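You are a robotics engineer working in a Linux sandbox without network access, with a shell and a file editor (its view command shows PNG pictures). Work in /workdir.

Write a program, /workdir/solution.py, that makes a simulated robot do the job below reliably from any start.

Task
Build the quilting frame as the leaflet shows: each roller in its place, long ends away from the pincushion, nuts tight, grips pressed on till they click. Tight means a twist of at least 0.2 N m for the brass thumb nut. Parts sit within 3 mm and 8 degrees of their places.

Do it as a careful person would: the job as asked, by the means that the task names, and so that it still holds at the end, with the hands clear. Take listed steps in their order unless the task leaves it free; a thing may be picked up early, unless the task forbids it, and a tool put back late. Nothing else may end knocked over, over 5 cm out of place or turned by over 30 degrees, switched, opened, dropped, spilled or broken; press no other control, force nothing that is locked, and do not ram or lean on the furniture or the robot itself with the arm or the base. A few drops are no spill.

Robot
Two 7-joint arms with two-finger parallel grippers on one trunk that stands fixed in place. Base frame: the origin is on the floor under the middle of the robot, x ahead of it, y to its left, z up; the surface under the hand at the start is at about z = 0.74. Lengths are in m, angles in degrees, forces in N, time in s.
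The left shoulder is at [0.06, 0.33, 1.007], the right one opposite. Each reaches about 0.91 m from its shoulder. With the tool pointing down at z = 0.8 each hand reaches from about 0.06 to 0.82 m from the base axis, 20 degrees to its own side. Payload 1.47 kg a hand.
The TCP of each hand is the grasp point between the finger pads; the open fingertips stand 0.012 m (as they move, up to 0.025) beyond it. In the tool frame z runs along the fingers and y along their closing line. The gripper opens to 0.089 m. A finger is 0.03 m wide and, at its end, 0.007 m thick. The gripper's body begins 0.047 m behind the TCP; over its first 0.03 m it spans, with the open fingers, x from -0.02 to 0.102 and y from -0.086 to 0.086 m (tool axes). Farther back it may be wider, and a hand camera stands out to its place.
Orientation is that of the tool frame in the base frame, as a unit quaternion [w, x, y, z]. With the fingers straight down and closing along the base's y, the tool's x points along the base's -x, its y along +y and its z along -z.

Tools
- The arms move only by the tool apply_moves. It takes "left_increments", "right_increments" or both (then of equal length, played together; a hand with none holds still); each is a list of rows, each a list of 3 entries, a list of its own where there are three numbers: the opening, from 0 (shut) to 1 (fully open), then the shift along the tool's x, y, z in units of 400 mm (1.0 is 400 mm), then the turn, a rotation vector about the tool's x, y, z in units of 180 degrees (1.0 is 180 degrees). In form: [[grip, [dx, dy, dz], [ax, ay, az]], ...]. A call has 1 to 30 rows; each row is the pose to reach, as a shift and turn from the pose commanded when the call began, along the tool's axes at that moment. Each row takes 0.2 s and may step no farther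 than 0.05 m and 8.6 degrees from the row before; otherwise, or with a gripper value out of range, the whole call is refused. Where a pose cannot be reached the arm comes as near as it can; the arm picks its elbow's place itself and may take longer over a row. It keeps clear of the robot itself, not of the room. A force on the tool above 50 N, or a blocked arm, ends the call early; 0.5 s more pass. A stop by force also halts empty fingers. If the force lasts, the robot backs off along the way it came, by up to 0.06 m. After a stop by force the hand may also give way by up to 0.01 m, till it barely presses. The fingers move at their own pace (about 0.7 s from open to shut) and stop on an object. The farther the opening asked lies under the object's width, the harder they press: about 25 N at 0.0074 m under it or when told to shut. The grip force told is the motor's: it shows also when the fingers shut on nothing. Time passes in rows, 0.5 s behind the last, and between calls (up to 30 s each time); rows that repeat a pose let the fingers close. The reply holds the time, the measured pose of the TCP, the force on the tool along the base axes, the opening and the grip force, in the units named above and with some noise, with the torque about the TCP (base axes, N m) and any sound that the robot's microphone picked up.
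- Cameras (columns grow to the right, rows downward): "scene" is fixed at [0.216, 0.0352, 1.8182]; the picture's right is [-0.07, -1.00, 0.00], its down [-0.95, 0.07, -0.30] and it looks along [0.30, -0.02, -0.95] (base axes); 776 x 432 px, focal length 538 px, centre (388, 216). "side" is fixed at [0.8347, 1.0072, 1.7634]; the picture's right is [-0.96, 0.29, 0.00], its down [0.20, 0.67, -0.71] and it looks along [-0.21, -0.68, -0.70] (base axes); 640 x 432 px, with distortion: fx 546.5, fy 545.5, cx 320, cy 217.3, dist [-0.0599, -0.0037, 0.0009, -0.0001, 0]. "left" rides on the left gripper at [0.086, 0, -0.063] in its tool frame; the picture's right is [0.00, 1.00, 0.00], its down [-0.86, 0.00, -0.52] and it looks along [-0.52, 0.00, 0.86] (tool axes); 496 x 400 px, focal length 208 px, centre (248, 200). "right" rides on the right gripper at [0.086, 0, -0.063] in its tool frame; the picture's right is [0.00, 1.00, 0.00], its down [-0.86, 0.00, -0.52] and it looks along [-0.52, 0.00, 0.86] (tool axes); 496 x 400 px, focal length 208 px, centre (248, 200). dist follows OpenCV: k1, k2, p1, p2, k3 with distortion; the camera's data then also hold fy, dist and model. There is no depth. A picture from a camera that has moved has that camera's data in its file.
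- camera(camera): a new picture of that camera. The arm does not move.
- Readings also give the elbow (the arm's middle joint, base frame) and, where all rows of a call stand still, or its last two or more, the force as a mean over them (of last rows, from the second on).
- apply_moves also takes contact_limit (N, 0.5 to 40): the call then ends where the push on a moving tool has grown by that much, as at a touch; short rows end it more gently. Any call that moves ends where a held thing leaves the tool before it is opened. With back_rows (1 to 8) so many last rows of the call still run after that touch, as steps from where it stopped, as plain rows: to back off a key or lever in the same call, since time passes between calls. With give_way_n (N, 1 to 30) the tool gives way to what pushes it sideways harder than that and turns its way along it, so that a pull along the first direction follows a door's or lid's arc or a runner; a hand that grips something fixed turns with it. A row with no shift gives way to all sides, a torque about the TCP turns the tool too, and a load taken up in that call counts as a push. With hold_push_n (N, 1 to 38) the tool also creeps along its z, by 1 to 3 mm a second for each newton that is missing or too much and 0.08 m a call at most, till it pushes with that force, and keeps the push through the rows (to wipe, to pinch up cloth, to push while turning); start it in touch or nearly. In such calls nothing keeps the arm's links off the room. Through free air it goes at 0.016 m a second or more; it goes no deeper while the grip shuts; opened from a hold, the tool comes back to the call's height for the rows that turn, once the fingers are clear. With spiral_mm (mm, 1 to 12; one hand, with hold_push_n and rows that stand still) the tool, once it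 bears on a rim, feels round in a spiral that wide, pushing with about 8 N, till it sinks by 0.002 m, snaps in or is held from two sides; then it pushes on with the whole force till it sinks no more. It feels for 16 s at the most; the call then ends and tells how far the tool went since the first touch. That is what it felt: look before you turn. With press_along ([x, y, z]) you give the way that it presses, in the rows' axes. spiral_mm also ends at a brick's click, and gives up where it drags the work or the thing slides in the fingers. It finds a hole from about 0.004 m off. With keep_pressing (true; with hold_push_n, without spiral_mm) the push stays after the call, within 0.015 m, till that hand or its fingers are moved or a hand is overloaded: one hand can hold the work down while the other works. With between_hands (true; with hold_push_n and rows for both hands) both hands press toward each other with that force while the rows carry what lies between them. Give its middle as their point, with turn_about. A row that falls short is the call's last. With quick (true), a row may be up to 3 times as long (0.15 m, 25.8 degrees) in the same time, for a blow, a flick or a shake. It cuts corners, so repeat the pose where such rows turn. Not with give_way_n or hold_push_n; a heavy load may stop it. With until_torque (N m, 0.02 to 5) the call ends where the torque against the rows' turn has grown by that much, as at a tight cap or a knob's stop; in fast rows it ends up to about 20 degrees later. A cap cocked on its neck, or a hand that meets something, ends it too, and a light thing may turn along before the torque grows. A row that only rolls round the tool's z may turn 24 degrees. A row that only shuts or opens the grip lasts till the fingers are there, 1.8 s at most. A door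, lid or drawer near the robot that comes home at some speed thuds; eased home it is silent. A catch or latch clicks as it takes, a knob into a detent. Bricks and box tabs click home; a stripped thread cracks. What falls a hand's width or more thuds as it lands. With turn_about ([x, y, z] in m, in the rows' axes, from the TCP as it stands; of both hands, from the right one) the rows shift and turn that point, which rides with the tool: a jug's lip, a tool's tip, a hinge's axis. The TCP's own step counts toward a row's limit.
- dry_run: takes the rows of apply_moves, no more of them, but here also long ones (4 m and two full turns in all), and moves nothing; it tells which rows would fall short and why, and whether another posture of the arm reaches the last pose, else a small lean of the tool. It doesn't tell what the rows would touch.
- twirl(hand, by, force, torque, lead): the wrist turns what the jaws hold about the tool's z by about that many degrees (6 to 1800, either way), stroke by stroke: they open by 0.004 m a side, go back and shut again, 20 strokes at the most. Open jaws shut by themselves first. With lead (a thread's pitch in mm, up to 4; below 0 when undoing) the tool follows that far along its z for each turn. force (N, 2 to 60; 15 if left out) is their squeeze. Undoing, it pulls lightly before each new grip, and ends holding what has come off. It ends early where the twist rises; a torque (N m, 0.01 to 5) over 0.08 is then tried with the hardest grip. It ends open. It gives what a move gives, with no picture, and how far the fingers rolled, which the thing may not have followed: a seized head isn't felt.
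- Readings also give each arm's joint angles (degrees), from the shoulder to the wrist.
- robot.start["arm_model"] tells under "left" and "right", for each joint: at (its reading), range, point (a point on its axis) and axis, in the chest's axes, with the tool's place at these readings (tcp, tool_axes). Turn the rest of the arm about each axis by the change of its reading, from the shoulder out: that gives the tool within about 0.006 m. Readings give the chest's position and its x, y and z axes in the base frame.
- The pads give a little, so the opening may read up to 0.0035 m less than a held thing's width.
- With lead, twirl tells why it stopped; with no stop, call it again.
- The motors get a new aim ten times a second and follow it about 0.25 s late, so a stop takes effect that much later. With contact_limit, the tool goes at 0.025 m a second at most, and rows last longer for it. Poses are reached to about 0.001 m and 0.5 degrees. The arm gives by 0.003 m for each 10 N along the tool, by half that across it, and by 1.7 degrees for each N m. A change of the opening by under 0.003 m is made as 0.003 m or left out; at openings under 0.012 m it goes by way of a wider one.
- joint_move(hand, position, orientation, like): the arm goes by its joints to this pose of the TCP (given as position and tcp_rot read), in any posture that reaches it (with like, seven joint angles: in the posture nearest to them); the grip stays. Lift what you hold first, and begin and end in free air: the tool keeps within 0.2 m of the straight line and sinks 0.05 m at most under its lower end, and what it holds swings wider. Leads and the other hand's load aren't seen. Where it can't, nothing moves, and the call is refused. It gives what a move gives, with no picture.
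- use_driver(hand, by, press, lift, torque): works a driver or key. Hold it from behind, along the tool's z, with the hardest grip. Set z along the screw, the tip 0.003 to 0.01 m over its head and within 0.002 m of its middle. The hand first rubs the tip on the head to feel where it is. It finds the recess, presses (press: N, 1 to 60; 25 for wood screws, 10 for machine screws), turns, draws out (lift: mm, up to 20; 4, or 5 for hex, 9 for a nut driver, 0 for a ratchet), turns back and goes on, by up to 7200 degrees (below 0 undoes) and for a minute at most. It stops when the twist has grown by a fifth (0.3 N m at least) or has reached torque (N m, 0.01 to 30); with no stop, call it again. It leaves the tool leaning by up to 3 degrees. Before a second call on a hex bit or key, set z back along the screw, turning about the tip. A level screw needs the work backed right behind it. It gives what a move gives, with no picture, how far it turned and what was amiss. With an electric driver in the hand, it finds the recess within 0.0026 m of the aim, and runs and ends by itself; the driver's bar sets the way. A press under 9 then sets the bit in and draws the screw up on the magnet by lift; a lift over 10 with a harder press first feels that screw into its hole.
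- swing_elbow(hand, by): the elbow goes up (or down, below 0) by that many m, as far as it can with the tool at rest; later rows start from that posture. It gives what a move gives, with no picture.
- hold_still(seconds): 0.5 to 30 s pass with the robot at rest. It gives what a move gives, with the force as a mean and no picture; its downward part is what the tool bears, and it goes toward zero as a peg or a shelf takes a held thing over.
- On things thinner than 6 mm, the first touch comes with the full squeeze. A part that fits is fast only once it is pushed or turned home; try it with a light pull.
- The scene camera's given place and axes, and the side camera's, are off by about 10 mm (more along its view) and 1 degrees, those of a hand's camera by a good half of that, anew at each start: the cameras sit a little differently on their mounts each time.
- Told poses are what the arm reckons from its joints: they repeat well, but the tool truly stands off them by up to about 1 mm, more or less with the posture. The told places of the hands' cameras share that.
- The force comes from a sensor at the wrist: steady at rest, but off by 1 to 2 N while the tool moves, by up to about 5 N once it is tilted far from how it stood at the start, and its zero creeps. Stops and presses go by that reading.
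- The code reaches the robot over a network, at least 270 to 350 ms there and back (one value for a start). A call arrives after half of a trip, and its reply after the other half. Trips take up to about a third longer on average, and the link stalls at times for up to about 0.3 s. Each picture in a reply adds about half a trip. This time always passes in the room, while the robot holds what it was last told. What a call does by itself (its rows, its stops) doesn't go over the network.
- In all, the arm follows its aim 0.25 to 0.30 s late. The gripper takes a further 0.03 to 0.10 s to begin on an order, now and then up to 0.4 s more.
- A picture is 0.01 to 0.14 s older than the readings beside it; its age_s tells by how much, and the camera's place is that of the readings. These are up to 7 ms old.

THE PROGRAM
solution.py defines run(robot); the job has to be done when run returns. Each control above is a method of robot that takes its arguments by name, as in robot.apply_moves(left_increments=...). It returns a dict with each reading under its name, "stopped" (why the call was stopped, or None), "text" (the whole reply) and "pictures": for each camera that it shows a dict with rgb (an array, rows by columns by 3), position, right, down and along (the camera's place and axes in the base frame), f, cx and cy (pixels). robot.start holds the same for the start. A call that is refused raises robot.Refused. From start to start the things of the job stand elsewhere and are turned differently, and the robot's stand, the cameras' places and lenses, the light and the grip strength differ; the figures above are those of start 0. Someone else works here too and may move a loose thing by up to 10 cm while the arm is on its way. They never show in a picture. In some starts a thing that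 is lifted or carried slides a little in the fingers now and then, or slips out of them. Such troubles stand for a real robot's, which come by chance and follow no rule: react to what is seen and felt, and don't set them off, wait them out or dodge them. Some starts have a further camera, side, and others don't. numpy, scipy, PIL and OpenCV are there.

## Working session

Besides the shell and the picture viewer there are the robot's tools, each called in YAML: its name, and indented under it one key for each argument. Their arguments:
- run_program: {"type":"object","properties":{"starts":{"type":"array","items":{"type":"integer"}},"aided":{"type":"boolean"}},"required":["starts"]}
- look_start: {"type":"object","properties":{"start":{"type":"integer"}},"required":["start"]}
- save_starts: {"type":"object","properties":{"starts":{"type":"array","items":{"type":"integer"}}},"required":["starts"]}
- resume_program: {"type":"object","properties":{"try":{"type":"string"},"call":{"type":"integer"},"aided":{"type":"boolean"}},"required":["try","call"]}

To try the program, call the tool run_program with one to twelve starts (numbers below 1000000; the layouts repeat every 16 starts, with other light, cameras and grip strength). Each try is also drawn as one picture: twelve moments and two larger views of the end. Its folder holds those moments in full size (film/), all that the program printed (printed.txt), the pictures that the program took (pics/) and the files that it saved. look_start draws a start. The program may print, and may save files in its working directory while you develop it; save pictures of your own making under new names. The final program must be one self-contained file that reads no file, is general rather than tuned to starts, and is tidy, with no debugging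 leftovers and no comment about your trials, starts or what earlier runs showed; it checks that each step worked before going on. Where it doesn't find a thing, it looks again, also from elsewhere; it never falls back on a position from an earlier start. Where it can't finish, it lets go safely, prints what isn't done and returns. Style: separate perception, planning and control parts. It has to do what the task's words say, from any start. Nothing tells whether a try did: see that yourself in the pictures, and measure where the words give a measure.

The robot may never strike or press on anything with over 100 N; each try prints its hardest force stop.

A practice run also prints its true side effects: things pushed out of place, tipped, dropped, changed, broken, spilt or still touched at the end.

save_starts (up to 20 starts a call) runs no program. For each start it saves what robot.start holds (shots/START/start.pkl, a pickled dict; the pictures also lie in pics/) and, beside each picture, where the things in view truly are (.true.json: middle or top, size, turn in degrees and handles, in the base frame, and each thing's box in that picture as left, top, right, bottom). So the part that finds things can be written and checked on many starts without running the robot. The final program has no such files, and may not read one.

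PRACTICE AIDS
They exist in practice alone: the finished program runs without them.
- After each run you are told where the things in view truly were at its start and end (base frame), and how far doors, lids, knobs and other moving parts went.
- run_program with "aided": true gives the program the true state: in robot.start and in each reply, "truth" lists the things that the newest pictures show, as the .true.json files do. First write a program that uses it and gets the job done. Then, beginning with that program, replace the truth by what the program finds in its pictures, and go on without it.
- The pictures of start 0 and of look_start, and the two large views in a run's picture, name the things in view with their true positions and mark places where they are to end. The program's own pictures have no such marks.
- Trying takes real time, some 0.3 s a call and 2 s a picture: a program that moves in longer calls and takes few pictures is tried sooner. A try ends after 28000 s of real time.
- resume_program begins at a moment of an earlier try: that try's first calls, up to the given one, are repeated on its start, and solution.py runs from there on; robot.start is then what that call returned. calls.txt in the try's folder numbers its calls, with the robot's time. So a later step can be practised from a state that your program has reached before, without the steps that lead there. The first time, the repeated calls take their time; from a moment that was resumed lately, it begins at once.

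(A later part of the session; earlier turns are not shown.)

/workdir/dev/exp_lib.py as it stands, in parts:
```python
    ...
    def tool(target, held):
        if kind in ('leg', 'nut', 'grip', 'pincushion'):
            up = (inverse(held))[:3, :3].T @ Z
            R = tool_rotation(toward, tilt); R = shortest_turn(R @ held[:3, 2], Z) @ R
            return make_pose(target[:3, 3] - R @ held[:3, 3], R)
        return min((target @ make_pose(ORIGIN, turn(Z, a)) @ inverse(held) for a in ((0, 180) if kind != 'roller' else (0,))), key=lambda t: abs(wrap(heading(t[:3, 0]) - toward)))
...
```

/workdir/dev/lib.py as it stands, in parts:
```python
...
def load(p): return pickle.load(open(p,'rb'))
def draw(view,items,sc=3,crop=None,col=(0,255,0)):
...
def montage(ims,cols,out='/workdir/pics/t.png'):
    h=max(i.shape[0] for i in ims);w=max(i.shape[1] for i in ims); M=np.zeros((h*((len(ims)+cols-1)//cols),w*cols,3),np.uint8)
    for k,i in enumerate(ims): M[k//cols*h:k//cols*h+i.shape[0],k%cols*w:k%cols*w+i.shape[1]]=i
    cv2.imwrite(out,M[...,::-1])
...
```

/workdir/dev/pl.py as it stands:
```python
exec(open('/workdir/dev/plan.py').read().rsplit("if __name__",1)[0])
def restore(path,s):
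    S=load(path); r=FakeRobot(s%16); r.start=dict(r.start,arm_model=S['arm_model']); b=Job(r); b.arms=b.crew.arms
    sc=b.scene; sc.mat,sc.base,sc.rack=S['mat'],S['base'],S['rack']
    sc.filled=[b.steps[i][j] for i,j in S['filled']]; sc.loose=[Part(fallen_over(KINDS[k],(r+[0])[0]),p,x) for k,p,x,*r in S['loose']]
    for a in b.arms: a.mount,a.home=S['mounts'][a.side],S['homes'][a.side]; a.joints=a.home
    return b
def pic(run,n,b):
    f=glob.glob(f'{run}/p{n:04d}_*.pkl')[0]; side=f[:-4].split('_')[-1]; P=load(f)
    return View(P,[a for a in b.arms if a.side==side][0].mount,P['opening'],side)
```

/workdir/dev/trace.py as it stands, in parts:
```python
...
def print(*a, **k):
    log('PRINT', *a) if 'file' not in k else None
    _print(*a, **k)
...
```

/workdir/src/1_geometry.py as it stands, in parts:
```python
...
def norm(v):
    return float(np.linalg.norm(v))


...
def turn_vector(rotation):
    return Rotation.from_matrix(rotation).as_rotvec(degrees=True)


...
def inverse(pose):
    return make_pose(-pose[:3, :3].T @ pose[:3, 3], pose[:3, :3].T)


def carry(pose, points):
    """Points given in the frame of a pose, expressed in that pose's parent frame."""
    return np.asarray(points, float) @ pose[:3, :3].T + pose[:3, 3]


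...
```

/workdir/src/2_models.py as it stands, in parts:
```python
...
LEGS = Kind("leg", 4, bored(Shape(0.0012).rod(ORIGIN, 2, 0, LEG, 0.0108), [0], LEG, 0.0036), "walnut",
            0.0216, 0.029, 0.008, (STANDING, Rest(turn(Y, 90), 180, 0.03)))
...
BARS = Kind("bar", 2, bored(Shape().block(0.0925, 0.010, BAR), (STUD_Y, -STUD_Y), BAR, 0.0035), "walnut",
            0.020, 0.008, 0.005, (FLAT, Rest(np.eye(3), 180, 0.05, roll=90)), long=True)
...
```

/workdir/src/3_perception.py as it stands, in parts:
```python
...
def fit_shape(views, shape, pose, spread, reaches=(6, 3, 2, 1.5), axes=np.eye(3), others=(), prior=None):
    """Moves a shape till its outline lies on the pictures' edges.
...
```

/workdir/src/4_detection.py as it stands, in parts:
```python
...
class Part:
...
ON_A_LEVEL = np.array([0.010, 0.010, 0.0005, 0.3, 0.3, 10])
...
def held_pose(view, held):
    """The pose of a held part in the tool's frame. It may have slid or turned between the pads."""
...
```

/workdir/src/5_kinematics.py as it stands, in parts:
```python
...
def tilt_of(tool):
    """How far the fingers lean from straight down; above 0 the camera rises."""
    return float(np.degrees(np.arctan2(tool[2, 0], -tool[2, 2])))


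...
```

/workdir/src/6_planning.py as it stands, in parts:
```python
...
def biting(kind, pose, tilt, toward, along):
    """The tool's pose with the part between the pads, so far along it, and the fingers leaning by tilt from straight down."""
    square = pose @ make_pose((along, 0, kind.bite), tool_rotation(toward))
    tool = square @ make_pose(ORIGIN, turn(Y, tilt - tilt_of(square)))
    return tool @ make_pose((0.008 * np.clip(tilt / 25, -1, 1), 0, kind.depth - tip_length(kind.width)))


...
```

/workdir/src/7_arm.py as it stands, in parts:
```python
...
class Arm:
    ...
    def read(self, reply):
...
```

```bash
cd /workdir; cat > /tmp/t10.py <<'EOF'
exec(open('/workdir/dev/pl.py').read())
run='runs/020_start800001'
b=restore(sorted(glob.glob(run+'/s*.pkl'))[0],1); ims=[]
for n,kind in ((73,LEGS),(84,LEGS),(261,BARS),(272,BARS)):
    v=pic(run,n,b); P=load(glob.glob(f'{run}/p{n:04d}_*')[0])
    t=min((t for t in P['truth'] if kind.name in t['name']),key=lambda t:norm(t['centre']-v.tool[:3,3]))
    print(n,'truth in tool',(carry(inverse(v.tool),t['centre'])*1000).round(1),t['tilt'],'tool tilt',round(tilt_of(v.tool),1), {k:t[k] for k in t if k not in('name','centre','tilt','box')})
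    h=inverse(biting(kind,np.eye(4),0,0,0)); print('   nominal',(carry(h,kind.middle)*1000).round(1))
    r=held_pose(v,Part(kind,h)); print('   fit',(carry(r,kind.middle)*1000).round(1),turn_vector(r[:3,:3]@h[:3,:3].T).round(1), fit_shape([v],kind.shape,v.tool@r,ON_A_LEVEL/100,(1.5,)).support)
    ims.append(draw(v,[(kind.shape,v.tool@r)],1)[:,124:372])
montage(ims,4)
EOF
python /tmp/t10.py; grep -h "HELD" runs/020_start*/log.txt | awk '{print}' | python -c "
import sys,re,numpy as np
n=0
for l in sys.stdin:
    v=[float(x) for x in re.findall(r'-?\d+\.\d*',l)][:6]; n+=1
    if np.linalg.norm(v[:3])>2.5 or abs(v[4])>2.5: print(v,end='; ')
print(n)"
```

```text
73 truth in tool [ 0.1  0.9 23.4] 0 tool tilt 0.2 {'size': [0.022, 0.021, 0.04], 'yaw': -32.0, 'foot_top_z': [0.878, 0.918]}
   nominal [ 0.  0. 25.]
   fit [-4.9 -0.2 28.4] [0.1 3.7 0. ] 0.7672280731260479
84 truth in tool [-1.6  0.1 22.6] 11 tool tilt -3.7 {'size': [0.022, 0.021, 0.04], 'yaw': -2.0, 'foot_top_z': [0.88, 0.924]}
   nominal [ 0.  0. 25.]
   fit [-1.  -0.1 23.4] [ 0.  -8.5  0. ] 0.8514851485148515
261 truth in tool [ 0.1  0.3 23.9] 8 tool tilt -1.0 {'size': [0.02, 0.185, 0.012], 'yaw': -90.0, 'foot_top_z': [0.867, 0.892]}
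   nominal [ 0.  0. 21.]
   fit [ 0.2  0.2 24.7] [ 0.  -2.4 -0.2] 0.8733703883394253
272 truth in tool [ 0.1  0.1 23.8] 14 tool tilt 1.9 {'size': [0.02, 0.185, 0.012], 'yaw': -89.0, 'foot_top_z': [0.855, 0.911]}
   nominal [ 0.  0. 21.]
   fit [-0.4  0.1 24.5] [  0.1 -16.1  -0.4] 0.8636363636363636
[2.7, 0.0, -1.7, 0.1, 0.6, -0.0]; [1.3, 0.3, -3.8, -0.0, 9.2, 0.0]; [3.0, 0.3, 1.7, -0.0, 14.7, 0.0]; [0.0, -0.1, -1.3, -0.0, 2.9, -0.0]; [4.1, -0.2, 2.3, 0.2, -2.9, 0.8]; [9.8, 0.1, -3.2, 0.0, -0.2, -0.3]; [1.9, 0.1, -2.9, 0.0, 1.7, -0.0]; [3.0, 0.3, 2.9, 0.2, -12.7, 0.3]; [-1.0, -0.2, 2.9, -0.3, 0.2, 0.2]; [-1.9, 0.0, 3.5, 0.0, 3.5, -0.0]; [2.3, -0.0, -2.3, 0.0, 1.6, -0.0]; [-4.3, -0.7, 4.7, -0.0, 1.3, 0.0]; [7.7, 0.0, -8.9, -0.1, 5.5, 0.0]; [-3.0, -0.0, 2.1, -0.0, 4.9, 0.0]; [1.0, 0.1, 0.3, -0.1, 8.3, 0.0]; [-1.3, -0.1, 1.0, -0.0, 3.2, -0.0]; [0.7, 0.1, -4.0, 0.0, 3.0, -0.0]; [-1.1, -0.0, 0.4, 0.1, 3.0, -0.1]; [-4.9, -0.2, 3.4, 0.1, 3.7, 0.0]; [3.6, 0.1, -4.8, -0.0, -12.1, -0.0]; [-0.1, 0.2, 3.5, 0.0, -2.9, -0.2]; [-0.2, -0.2, 0.1, 0.0, -14.0, -0.2]; [1.3, -0.0, -0.3, 0.0, 7.2, 0.0]; [-0.6, -0.2, 4.1, -0.0, 0.7, 0.0]; [0.1, 0.1, -1.5, 0.0, -3.2, -0.1]; [-1.8, -0.3, 2.5, 0.0, -2.5, 0.0]; [-1.7, -0.2, 2.7, -0.0, -1.6, -0.0]; [-2.6, -0.0, 2.2, 0.0, 1.2, 0.0]; [-3.7, -0.1, 2.5, 0.0, 3.4, 0.0]; [-1.1, -0.1, 0.1, -0.0, -3.7, -0.0]; [-1.8, -0.4, 3.3, -0.0, 8.2, -0.0]; [0.9, 0.1, -5.6, 0.0, 0.4, -0.0]; [-1.4, -0.2, 3.1, -0.1, -0.1, 0.2]; 258
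```

View /workdir/pics/t.png

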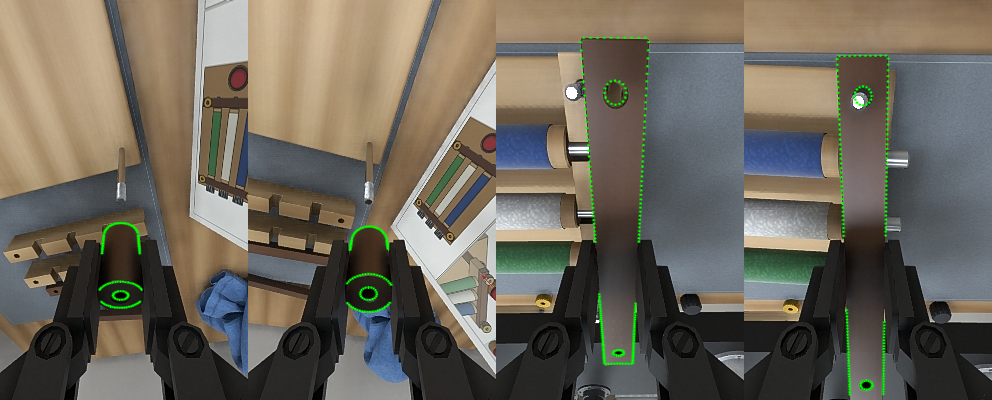

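```bash
cd /workdir; ls; wc -l src/*; ls runs | tail -15; cat dev/lg.sh; cat dev/mkd.sh dev/mk.sh
```

```text
__pycache__
bak
dev
pics
runs
shots
solution.py
src
start0
   257 src/1_geometry.py
   214 src/2_models.py
   184 src/3_perception.py
   436 src/4_detection.py
    94 src/5_kinematics.py
   509 src/6_planning.py
   168 src/7_arm.py
   579 src/8_job.py
  2441 total
018_start27
018_start29
019_start900002
020_start37
020_start38
020_start40
020_start42
020_start45
020_start800000
020_start800001
020_start800003
020_start900002
020_start900039
020_start900057
020_start900092
#!/bin/bash
sed -e 's/stopped in row \([0-9]*\) ([a-z]* hand): /r\1 /' -e 's/; the commanded pose.*//' -e 's/the force on the tool changed by as much as was asked/touch/' -e "s/'contact_limit'/cl/" -e "s/, /,/g" -e "s/'//g" "$@"
#!/bin/bash
/workdir/dev/mk.sh /workdir/dev/proxy.py /workdir/dev/trace.py /workdir/dev/drill.py
#!/bin/bash
cd /workdir; cat src/[1-9]*.py "$@" > solution.py; python -m py_compile solution.py
```

```bash
cd /workdir; cat src/1_geometry.py src/2_models.py
```

```text
"""Builds the quilting frame: legs, cheeks, rollers, top bars, nuts, grips and pincushion.

The file has five parts: geometry, the models of the parts and the hand, perception (pictures to
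poses), planning (poses to grasps and arm postures) and control (moves and the steps of the job).
Lengths are in metres, angles in degrees, and poses are 4 x 4 matrices in the robot's base frame.
"""
import contextlib
import functools
import itertools
from dataclasses import dataclass, field, replace

import cv2
import numpy as np
from scipy.spatial import KDTree
from scipy.spatial.transform import Rotation

cv2.setNumThreads(1)

# ======================================================================================
# Geometry
# ======================================================================================

X, Y, Z = np.eye(3)
ORIGIN = np.zeros(3)


def unit(v):
    v = np.asarray(v, float)
    return v / np.maximum(np.linalg.norm(v, axis=-1, keepdims=True), 1e-12)


def norm(v):
    return float(np.linalg.norm(v))


def turn(axis, degrees):
    """The rotation matrix of a turn about an axis."""
    return cv2.Rodrigues(unit(axis) * np.radians(degrees))[0]


def turn_vector(rotation):
    return Rotation.from_matrix(rotation).as_rotvec(degrees=True)


def angle_between(a, b):
    return float(np.degrees(np.arccos(np.clip(unit(a) @ unit(b), -1, 1))))


def shortest_turn(a, b):
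    """The smallest rotation that takes the direction a to b."""
    axis = np.cross(a, b)
    if norm(axis) < 1e-9:
        axis = np.cross(a, X if abs(unit(a)[0]) < 0.9 else Y)
    return turn(axis, angle_between(a, b))


def heading(v):
    return float(np.degrees(np.arctan2(v[1], v[0])))


def wrap(degrees):
    return (degrees + 180) % 360 - 180


def make_pose(position=(0, 0, 0), rotation=np.eye(3)):
    pose = np.eye(4)
    pose[:3, :3], pose[:3, 3] = rotation, position
    return pose


def inverse(pose):
    return make_pose(-pose[:3, :3].T @ pose[:3, 3], pose[:3, :3].T)


def carry(pose, points):
    """Points given in the frame of a pose, expressed in that pose's parent frame."""
    return np.asarray(points, float) @ pose[:3, :3].T + pose[:3, 3]


def shifted(pose, shift):
    return make_pose(pose[:3, 3] + shift, pose[:3, :3])


def turned(pose, rotation, about):
    return make_pose(about + rotation @ (pose[:3, 3] - about), rotation @ pose[:3, :3])


def between(a, b, share):
    """The pose at a share of the straight way from a to b."""
    twist = turn_vector(b[:3, :3] @ a[:3, :3].T)
    return make_pose(a[:3, 3] + share * (b[:3, 3] - a[:3, 3]), turn(twist, share * norm(twist)) @ a[:3, :3])


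def gap(a, b):
    """The distance and the angle between two poses."""
    return norm(a[:3, 3] - b[:3, 3]), norm(turn_vector(a[:3, :3].T @ b[:3, :3]))


def nearest_on_way(poses, point):
    """The pose on the straight pieces between poses that lies nearest to a point."""
    found = []
    for a, b in zip(poses, poses[1:]):
        piece = b[:3, 3] - a[:3, 3]
        found.append(between(a, b, np.clip((point - a[:3, 3]) @ piece / max(piece @ piece, 1e-12), 0, 1)))
    return min(found, key=lambda pose: norm(pose[:3, 3] - point))


class Solid:
    """A box, or a cylinder along one of the axes, between two corners."""

    def __init__(self, low, high, axis=None):
        self.centre = (np.array(low, float) + high) / 2
        self.half = np.abs(np.array(high, float) - low) / 2
        self.axis = axis
        self.across = [i for i in range(3) if i != axis]

    def hides(self, eye, points, skin=0.0004):
        """Whether the solid, less a thin skin, stands between the eye and each point."""
        o, d, half = eye - self.centre, points - eye + 1e-12, self.half - skin
        slabs = np.sort([(-half - o) / d, (half - o) / d], axis=0)
        near, far = slabs[0].max(-1), slabs[1].min(-1)
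        if self.axis is not None:
            o, d = o[self.across], d[:, self.across]
            a, b = (d * d).sum(-1), d @ o
            root = np.sqrt(np.maximum(b * b - a * (o @ o - half[self.across[0]] ** 2), 0))
            near, far = np.maximum(near, (-b - root) / a), np.minimum(far, (-b + root) / a)
        return (near < far) & (near < 1) & (far > 0)

    def corners(self):
        """Points whose convex hull is the solid."""
        if self.axis is None:
            return self.centre + self.half * np.array(list(itertools.product((-1, 1), repeat=3)))
        ring = circle_directions(self.axis, 20)
        return self.centre + self.half * np.r_[ring + np.eye(3)[self.axis], ring - np.eye(3)[self.axis]]

    def skin(self, spacing):
        """Points spread over the surface."""
        grid = [np.linspace(-1, 1, max(2, int(np.ceil(2 * h / spacing)) + 1)) for h in self.half]
        p = np.stack(np.meshgrid(*grid), -1).reshape(-1, 3)
        p = p[np.abs(p).max(1) == 1]
        if self.axis is not None:
            p[:, self.across] /= np.maximum(1, np.linalg.norm(p[:, self.across], axis=1, keepdims=True))
        return self.centre + self.half * p


def circle_directions(axis, count):
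    a = np.linspace(0, 2 * np.pi, count, endpoint=False)
    return np.roll(np.c_[np.zeros(count), np.cos(a), np.sin(a)], axis, 1)


class Shape:
    """Solids, with the edges that show in a picture: points, tangents and the two faces that meet."""

    def __init__(self, spacing=0.002):
        self.spacing = spacing
        self.solids, self.flanks, self.balls = [], [], []
        self.edges = np.zeros((0, 4, 3))

    def _add(self, *columns):
        self.edges = np.r_[self.edges, np.stack(np.broadcast_arrays(*columns), 1)]

    def _along(self, a, b, spacing=None):
        count = max(1, round(norm(np.subtract(b, a)) / (spacing or self.spacing)))
        return a + np.subtract(b, a) * (np.arange(count)[:, None] + 0.5) / count

    def line(self, a, b, face, other_face):
        self._add(self._along(np.array(a, float), b), unit(np.subtract(b, a)), face, other_face)
        return self

    def circle(self, centre, radius, face, hole=False):
        """The rim of a round face, or of a hole in a face."""
        out = circle_directions(int(np.argmax(np.abs(face))), max(16, round(2 * np.pi * radius / self.spacing)))
        self._add(centre + radius * out, np.cross(face, out), face, face if hole else out)
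        return self

    def rod(self, centre, axis, start, end, radius, rims=(True, True), spacing=None):
        """A cylinder along a coordinate axis, from start to end on that axis."""
        along = np.eye(3)[axis]
        a, b = centre + along * start, centre + along * end
        self.solids.append(Solid(a - radius * (1 - along), b + radius * (1 - along), axis))
        self.flanks.append((self._along(a, b, spacing), along, radius))
        for point, face, shown in zip((a, b), (-along, along), rims):
            if shown:
                self.circle(point, radius, face)
        return self

    def ball(self, centre, radius, half_height):
        """A ball that is flattened along z; a stack of discs within it stands for its bulk."""
        self.balls.append((centre, np.array([radius, radius, half_height])))
        for angle in np.radians([15, 35, 55, 75]):
            half = 0.98 * self.balls[-1][1] * (np.cos(angle), np.cos(angle), np.sin(angle))
            self.solids.append(Solid(centre - half, centre + half, 2))
        return self

    def prism(self, profile, half_width):
        """The edges of an anticlockwise (x, z) polygon that is drawn out along y."""
        corners = [np.array([x, 0, z]) for x, z in profile]
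        sides = list(zip(corners, corners[1:] + corners[:1]))
        faces = [unit(np.cross(Y, b - a)) for a, b in sides]
        for k, (a, b) in enumerate(sides):
            self.line(a - half_width * Y, a + half_width * Y, faces[k], faces[k - 1])
            for side in (Y, -Y):
                self.line(a + half_width * side, b + half_width * side, faces[k], side)
        return self

    def block(self, half_length, half_width, height):
        self.solids.append(Solid((-half_length, -half_width, 0), (half_length, half_width, height)))
        profile = [(-half_length, 0), (half_length, 0), (half_length, height), (-half_length, height)]
        return self.prism(profile, half_width)

    def include(self, other, pose):
        """Adds another shape, at a pose that keeps its axes along the axes of this one."""
        rotation = np.round(pose[:3, :3])
        self.edges = np.r_[self.edges, other.edges @ rotation.T + np.outer((1, 0, 0, 0), pose[:3, 3])]
        self.flanks += [(carry(pose, spine), rotation @ along, radius) for spine, along, radius in other.flanks]
        self.balls += [(carry(pose, centre), np.abs(rotation @ radii)) for centre, radii in other.balls]
        for solid in other.solids:
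            axis = None if solid.axis is None else int(np.argmax(np.abs(rotation[:, solid.axis])))
            self.solids.append(Solid(carry(pose, solid.centre - solid.half), carry(pose, solid.centre + solid.half), axis))
        return self

    def outline(self, eye):
        """The points and tangents of the edges that can be seen from an eye in the shape's frame."""
        points, tangents, face, other_face = self.edges.transpose(1, 0, 2)
        sight = unit(eye - points)
        facing = np.maximum((sight * face).sum(1), (sight * other_face).sum(1)) > 0.03
        points, tangents = [points[facing]], [tangents[facing]]
        for spine, along, radius in self.flanks:
            toward = eye - spine[0] - along * ((eye - spine[0]) @ along)
            c = radius / max(norm(toward), 1e-9)
            if c < 0.7:
                for side in (1, -1):
                    out = c * unit(toward) + side * np.sqrt(1 - c * c) * np.cross(along, unit(toward))
                    points.append(spine + radius * out)
                    tangents.append(np.tile(side * along, (len(spine), 1)))
        for centre, radii in self.balls:
            toward = (eye - centre) / radii
            out, c = circle_directions(2, 64) @ shortest_turn(Z, toward).T, 1 / max(norm(toward), 1)
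            points.append(centre + radii * (c * unit(toward) + np.sqrt(1 - c * c) * out))
            tangents.append(unit(radii * np.cross(toward, out)))
        points, tangents = np.concatenate(points), np.concatenate(tangents)
        seen = ~self.hides(eye, points)
        return points[seen], tangents[seen]

    def hides(self, eye, points, skin=0.0004):
        hidden = np.zeros(len(points), bool)
        for solid in self.solids:
            hidden |= solid.hides(eye, points, skin)
        return hidden

    def corners(self):
        return np.concatenate([solid.corners for solid in self.solids])

    def middle(self):
        corners = self.corners() if self.solids else self.edges[:, 0]
        return (corners.min(0) + corners.max(0)) / 2


# ======================================================================================
# Models of the hand and of the parts
# ======================================================================================

FULL_OPENING = 0.0888
TOLD_MOUNT = make_pose((0.086, 0, -0.063), turn(Y, -31.12) @ turn(Z, 90))
# Straight stretches of the outline of one open finger, in mm in the tool frame.
FINGER_LINES = (((-12.46, 43.54, -23), (-12.46, 43.54, 6)), ((-9, 43.86, 10.06), (10.5, 43.86, 10.06)),
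                ((16.07, 47, 9.66), (16.07, 50.3, 9.66)), ((17.27, 50.14, 8.5), (17.27, 50.14, -3.5)),
                ((10.11, 56.46, -8), (10.11, 56.46, -24)))


def tip_length(opening):
    """How far the fingertips stand beyond the TCP: they swing on parallel links."""
    return np.sqrt(0.055 ** 2 - (opening / 2 - 0.009) ** 2) - 0.031


def finger_solids(opening):
    """Pads, fingers and links of both sides, in the tool frame."""
    y, z = opening / 2, tip_length(opening)
    one_side = (((-0.016, y, z - 0.017), (0.016, y + 0.007, z)),
                ((-0.016, y, z - 0.040), (0.016, y + 0.012, z - 0.017)),
                ((-0.019, y + 0.001, z - 0.055), (0.019, y + 0.027, z - 0.038)),
                ((-0.020, max(0.012, y - 0.02), -0.085), (0.020, max(0.062, y + 0.042), z - 0.055)))
    return [Solid(np.multiply(low, (1, s, 1)), np.multiply(high, (1, s, 1))) for low, high in one_side for s in (1, -1)]


HOUSING = Solid((-0.039, -0.062, -0.150), (0.039, 0.062, -0.080))
PALM_SOLIDS = (HOUSING, Solid((-0.020, -0.045, -0.085), (0.020, 0.045, -0.047)),
               Solid((-0.046, -0.046, -0.250), (0.046, 0.046, -0.150), 2),
               Solid((0.066, -0.020, -0.090), (0.106, 0.020, -0.045)),
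               Solid((0.035, -0.010, -0.150), (0.095, 0.010, -0.090)))

TABLE, MAT = 0.740, 0.746  # heights of the two surfaces that loose parts lie on
BOARD, LEG, CHEEK, BAR, NUT, GRIP = 0.020, 0.040, 0.034, 0.012, 0.015, 0.0204  # heights of the parts
STUD_TOP = 0.122
NUT_START = 0.005  # how high over its seat a nut meets the thread
# The base's frame: its origin is under the board's middle, and x points away from the ring.
STUD_X, STUD_Y = (-0.080, 0.140), 0.0782
RING_X = -0.130
NOTCH_PITCH, NOTCH = 0.046, 0.012
AXLE_Z = BOARD + LEG + CHEEK - NOTCH + 0.005
SHORT_END, LONG_END = 0.1225, 0.1365  # from the middle of a roller's body
ROLLER_X, GRIP_SOCKET, RACK_LIFT = 0.030, 0.0115, 0.008
MAT_HALF = np.array([0.163, 0.418])
BOARD_HALF = np.array([0.160, 0.095])


def base_shape():
    shape = Shape(0.003).block(*BOARD_HALF, BOARD - 0.002)
    # The board's lower edges merge with its shadow.
    shape.edges = shape.edges[shape.edges[:, 0, 2] > 0.001]
    for x, y in itertools.product(STUD_X, (STUD_Y, -STUD_Y)):
        shape.rod(np.array([x, y, 0]), 2, BOARD, STUD_TOP, 0.0028, (False, False))
    return shape.circle(np.array([RING_X, 0, BOARD + 0.0023]), 0.0252, Z)


def cheek_shape():
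    ends = [0.0925] + [x + d for x in (NOTCH_PITCH, 0, -NOTCH_PITCH) for d in (NOTCH / 2, -NOTCH / 2)] + [-0.0925]
    teeth = list(zip(ends[::2], ends[1::2]))
    top = [p for a, b in teeth for p in ((a, CHEEK - NOTCH), (a, CHEEK), (b, CHEEK), (b, CHEEK - NOTCH))]
    shape = Shape().prism([(-0.0925, 0), (0.0925, 0)] + top[1:-1], 0.010)
    shape.solids = [Solid((-0.0925, -0.010, 0), (0.0925, 0.010, CHEEK - NOTCH))]
    shape.solids += [Solid((a, -0.010, 0), (b, 0.010, CHEEK)) for a, b in teeth]
    return bored(shape, (STUD_Y, -STUD_Y), CHEEK, 0.0035)


def bored(shape, places, height, radius):
    for x in places:
        shape.circle(x * X + height * Z, radius, Z, hole=True).circle(x * X, radius, -Z, hole=True)
    return shape


def roller_shape():
    shape = Shape(0.003).rod(ORIGIN, 0, -0.089, 0.089, 0.013)
    shape.rod(ORIGIN, 0, -0.0987, -0.089, 0.012, (True, False)).rod(ORIGIN, 0, 0.089, 0.0987, 0.012, (False, True))
    return shape.rod(ORIGIN, 0, -SHORT_END, -0.0987, 0.005, (True, False)).rod(ORIGIN, 0, 0.0987, LONG_END, 0.005, (False, True))


def nut_shape():
    shape = Shape(0.0012).rod(ORIGIN, 2, 0.005, NUT, 0.0125).rod(ORIGIN, 2, 0, 0.005, 0.008, (True, False))
    return bored(shape, [0], NUT, 0.0034)


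def grip_shape():
    return Shape(0.0015).rod(ORIGIN, 2, 0, 0.0172, 0.0156).rod(ORIGIN, 2, 0.0172, GRIP, 0.0134, (False, True))


def rack_shape():
    shape = Shape()
    shape.solids = [Solid((x - 0.008, -0.090, -0.021), (x + 0.008, 0.090, 0)) for x in (-0.060, 0.060)]
    return shape


@dataclass(frozen=True, eq=False)
class Rest:
    """A way for a part to lie."""
    rotation: np.ndarray
    period: float = 360  # the turn about the vertical after which it looks the same; 0 for any turn
    handicap: float = 0.0  # by how much it has to fit a picture better than the usual way
    lift: float = 0.0  # how high over the ground something holds it
    at_step: bool = False  # only where the ground has a step
    mark: Shape = None  # an edge that has to show
    roll: float = 0  # by how much a long part has fallen over
    propped: bool = False  # on something else, and so askew


@dataclass(frozen=True, eq=False)
class Kind:
    """A kind of part. Its z axis is up as it stands, and the jaws close on it along its y axis."""
    name: str
    count: int
    shape: Shape
    colour: str
    width: float
    bite: float  # the height of the point between the pads
    depth: float  # how far the fingertips should pass that point
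    rests: tuple
    long: bool = False  # long along x; the others are round about z
    coloured: slice = field(default_factory=lambda: slice(None))  # which solids have the colour
    fallen: tuple = None  # of a long part that has fallen over: its upright kind, and that kind's frame in this one

    @property
    def upright(self):
        return self.fallen[0] if self.fallen else self

    def middle(self):
        corners = np.concatenate([solid.corners for solid in self.shape.solids[self.coloured]])
        return (corners.min(0) + corners.max(0)) / 2


@functools.lru_cache(maxsize=None)
def fallen_over(kind, roll):
    """A long part on its side or its back counts as a kind of its own, whose z axis is up again."""
    if not roll:
        return kind
    _, width, height = np.ptp(kind.shape.corners() @ turn(X, roll).T, axis=0)
    frame = make_pose(height / 2 * Z - turn(X, roll) @ kind.middle, turn(X, roll))
    return replace(kind, shape=Shape().include(kind.shape, frame), width=width, bite=0.55 * height, depth=0.007,
                   rests=(Rest(np.eye(3)),), fallen=(kind, frame))


def propped_rests(kind):
    """The ways for a long part to lie across something."""
    return [Rest(turn(Y, slope), 360, rest.handicap + 0.05, lift, roll=rest.roll, propped=True)
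            for rest in kind.rests if not rest.lift and rest.roll < 180
            for slope, lift in itertools.product((0, 8, -8, 16, -16), (0, 0.02))]


STANDING, FLAT = Rest(np.eye(3), 0), Rest(np.eye(3), 180)
SOCKET = Shape(0.001).circle(ORIGIN, 0.005, -Z, hole=True)
BASE, RACK = base_shape(), rack_shape()
RING = Solid((RING_X - 0.026, -0.026, BOARD), (RING_X + 0.026, 0.026, BOARD + 0.005), 2)
LEGS = Kind("leg", 4, bored(Shape(0.0012).rod(ORIGIN, 2, 0, LEG, 0.0108), [0], LEG, 0.0036), "walnut",
            0.0216, 0.029, 0.008, (STANDING, Rest(turn(Y, 90), 180, 0.03)))
CHEEKS = Kind("cheek", 2, cheek_shape(), "beech", 0.020, 0.018, 0.009,
              (FLAT, Rest(np.eye(3), 360, 0.04, roll=90), Rest(np.eye(3), 180, 0.10, roll=180)), long=True)
ROLLERS = tuple(Kind(f"{colour} roller", 1, roller_shape(), colour, 0.026, 0.0, 0.007,
                     (Rest(np.eye(3), lift=RACK_LIFT), Rest(np.eye(3), 360, 0.04)), long=True, coloured=slice(1))
                for colour in ("blue", "white", "green"))
BARS = Kind("bar", 2, bored(Shape().block(0.0925, 0.010, BAR), (STUD_Y, -STUD_Y), BAR, 0.0035), "walnut",
            0.020, 0.008, 0.005, (FLAT, Rest(np.eye(3), 180, 0.05, roll=90)), long=True)
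NUTS = Kind("nut", 4, nut_shape(), "brass", 0.0256, 0.010, 0.007,
            (STANDING, Rest(turn(Y, 90), 360, 0.04), Rest(turn(Y, 180), 0, 0.04), Rest(turn(Y, 44), 360, 0.04),
             Rest(turn(Y, 22), 360, 0.06, at_step=True)))
GRIPS = Kind("grip", 3, grip_shape(), "black", 0.0316, 0.013, 0.006,
             (STANDING, Rest(turn(Y, 90), 360, 0.08), Rest(turn(Y, 180), 0, -0.08, mark=SOCKET)))
PINCUSHION = Kind("pincushion", 1, Shape(0.0015).rod(ORIGIN, 2, 0, 0.0187, 0.020).ball(0.024 * Z, 0.019, 0.014), "red",
                  0.040, 0.014, 0.006, (STANDING, Rest(turn(Y, 90), 360, 0.08)), coloured=slice(1, None))
KINDS = ROLLERS + (CHEEKS, BARS, PINCUSHION, LEGS, NUTS, GRIPS)


@dataclass(frozen=True, eq=False)
class Seat:
    """The place of a part on the frame. The part goes on against its own z axis."""
    kind: Kind
    pose: np.ndarray  # in the base's frame
    entry: float  # how far short of its place the part first meets the frame
    drop: float  # how far short of its place it may be let go
    landmark: Shape  # what to aim by, in the base's frame


def studs_shape(places, above):
    shape = Shape(0.001)
    for x, y in places:
        if above < 0.095:
            shape.rod(np.array([x, y, 0]), 2, above, 0.099, 0.0025, (False, False), 0.003)
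        shape.rod(np.array([x, y, 0]), 2, max(above, 0.101), STUD_TOP - 0.001, 0.003, (False, True))
    return shape


def leaflet_steps():
    """The seats of the parts, step by step as the leaflet shows them."""
    studs = list(itertools.product(STUD_X, (STUD_Y, -STUD_Y)))
    cheek_z, bar_z, nut_z = np.cumsum([BOARD + LEG, CHEEK, BAR])

    def on_stud(kind, z, drop):
        return [Seat(kind, make_pose((x, y, z)), STUD_TOP - z, drop, studs_shape([(x, y)], max(z, 0.07))) for x, y in studs]

    def on_two_studs(kind, z, drop):
        return [Seat(kind, make_pose((x, 0, z), turn(Z, 90)), STUD_TOP - z, drop, studs_shape([(x, STUD_Y), (x, -STUD_Y)], max(z, 0.07)))
                for x in STUD_X]

    cheeks = on_two_studs(CHEEKS, cheek_z, 0.003)
    notches = Shape().include(CHEEKS.shape, cheeks[0].pose).include(CHEEKS.shape, cheeks[1].pose)
    rollers = [Seat(kind, make_pose((ROLLER_X, y, AXLE_Z)), 0.019, 0.003, notches) for kind, y in zip(ROLLERS, (NOTCH_PITCH, 0, -NOTCH_PITCH))]
    grips = [Seat(GRIPS, roller.pose @ make_pose((LONG_END - GRIP_SOCKET, 0, 0), turn(Y, 90)), GRIP_SOCKET, 0.0,
                  Shape(0.0008).rod(roller.pose[:3, 3], 0, 0.121, LONG_END, 0.005, (False, True))) for roller in rollers]
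    ring = Shape(0.002).circle(np.array([RING_X, 0, BOARD + 0.0023]), 0.0252, Z)
    pincushion = Seat(PINCUSHION, make_pose((RING_X, 0, BOARD)), 0.005, 0.002, ring)
    return [on_stud(LEGS, BOARD, 0.016), cheeks, rollers, on_two_studs(BARS, bar_z, 0.007), on_stud(NUTS, nut_z, 0.007), grips, [pincushion]]
```

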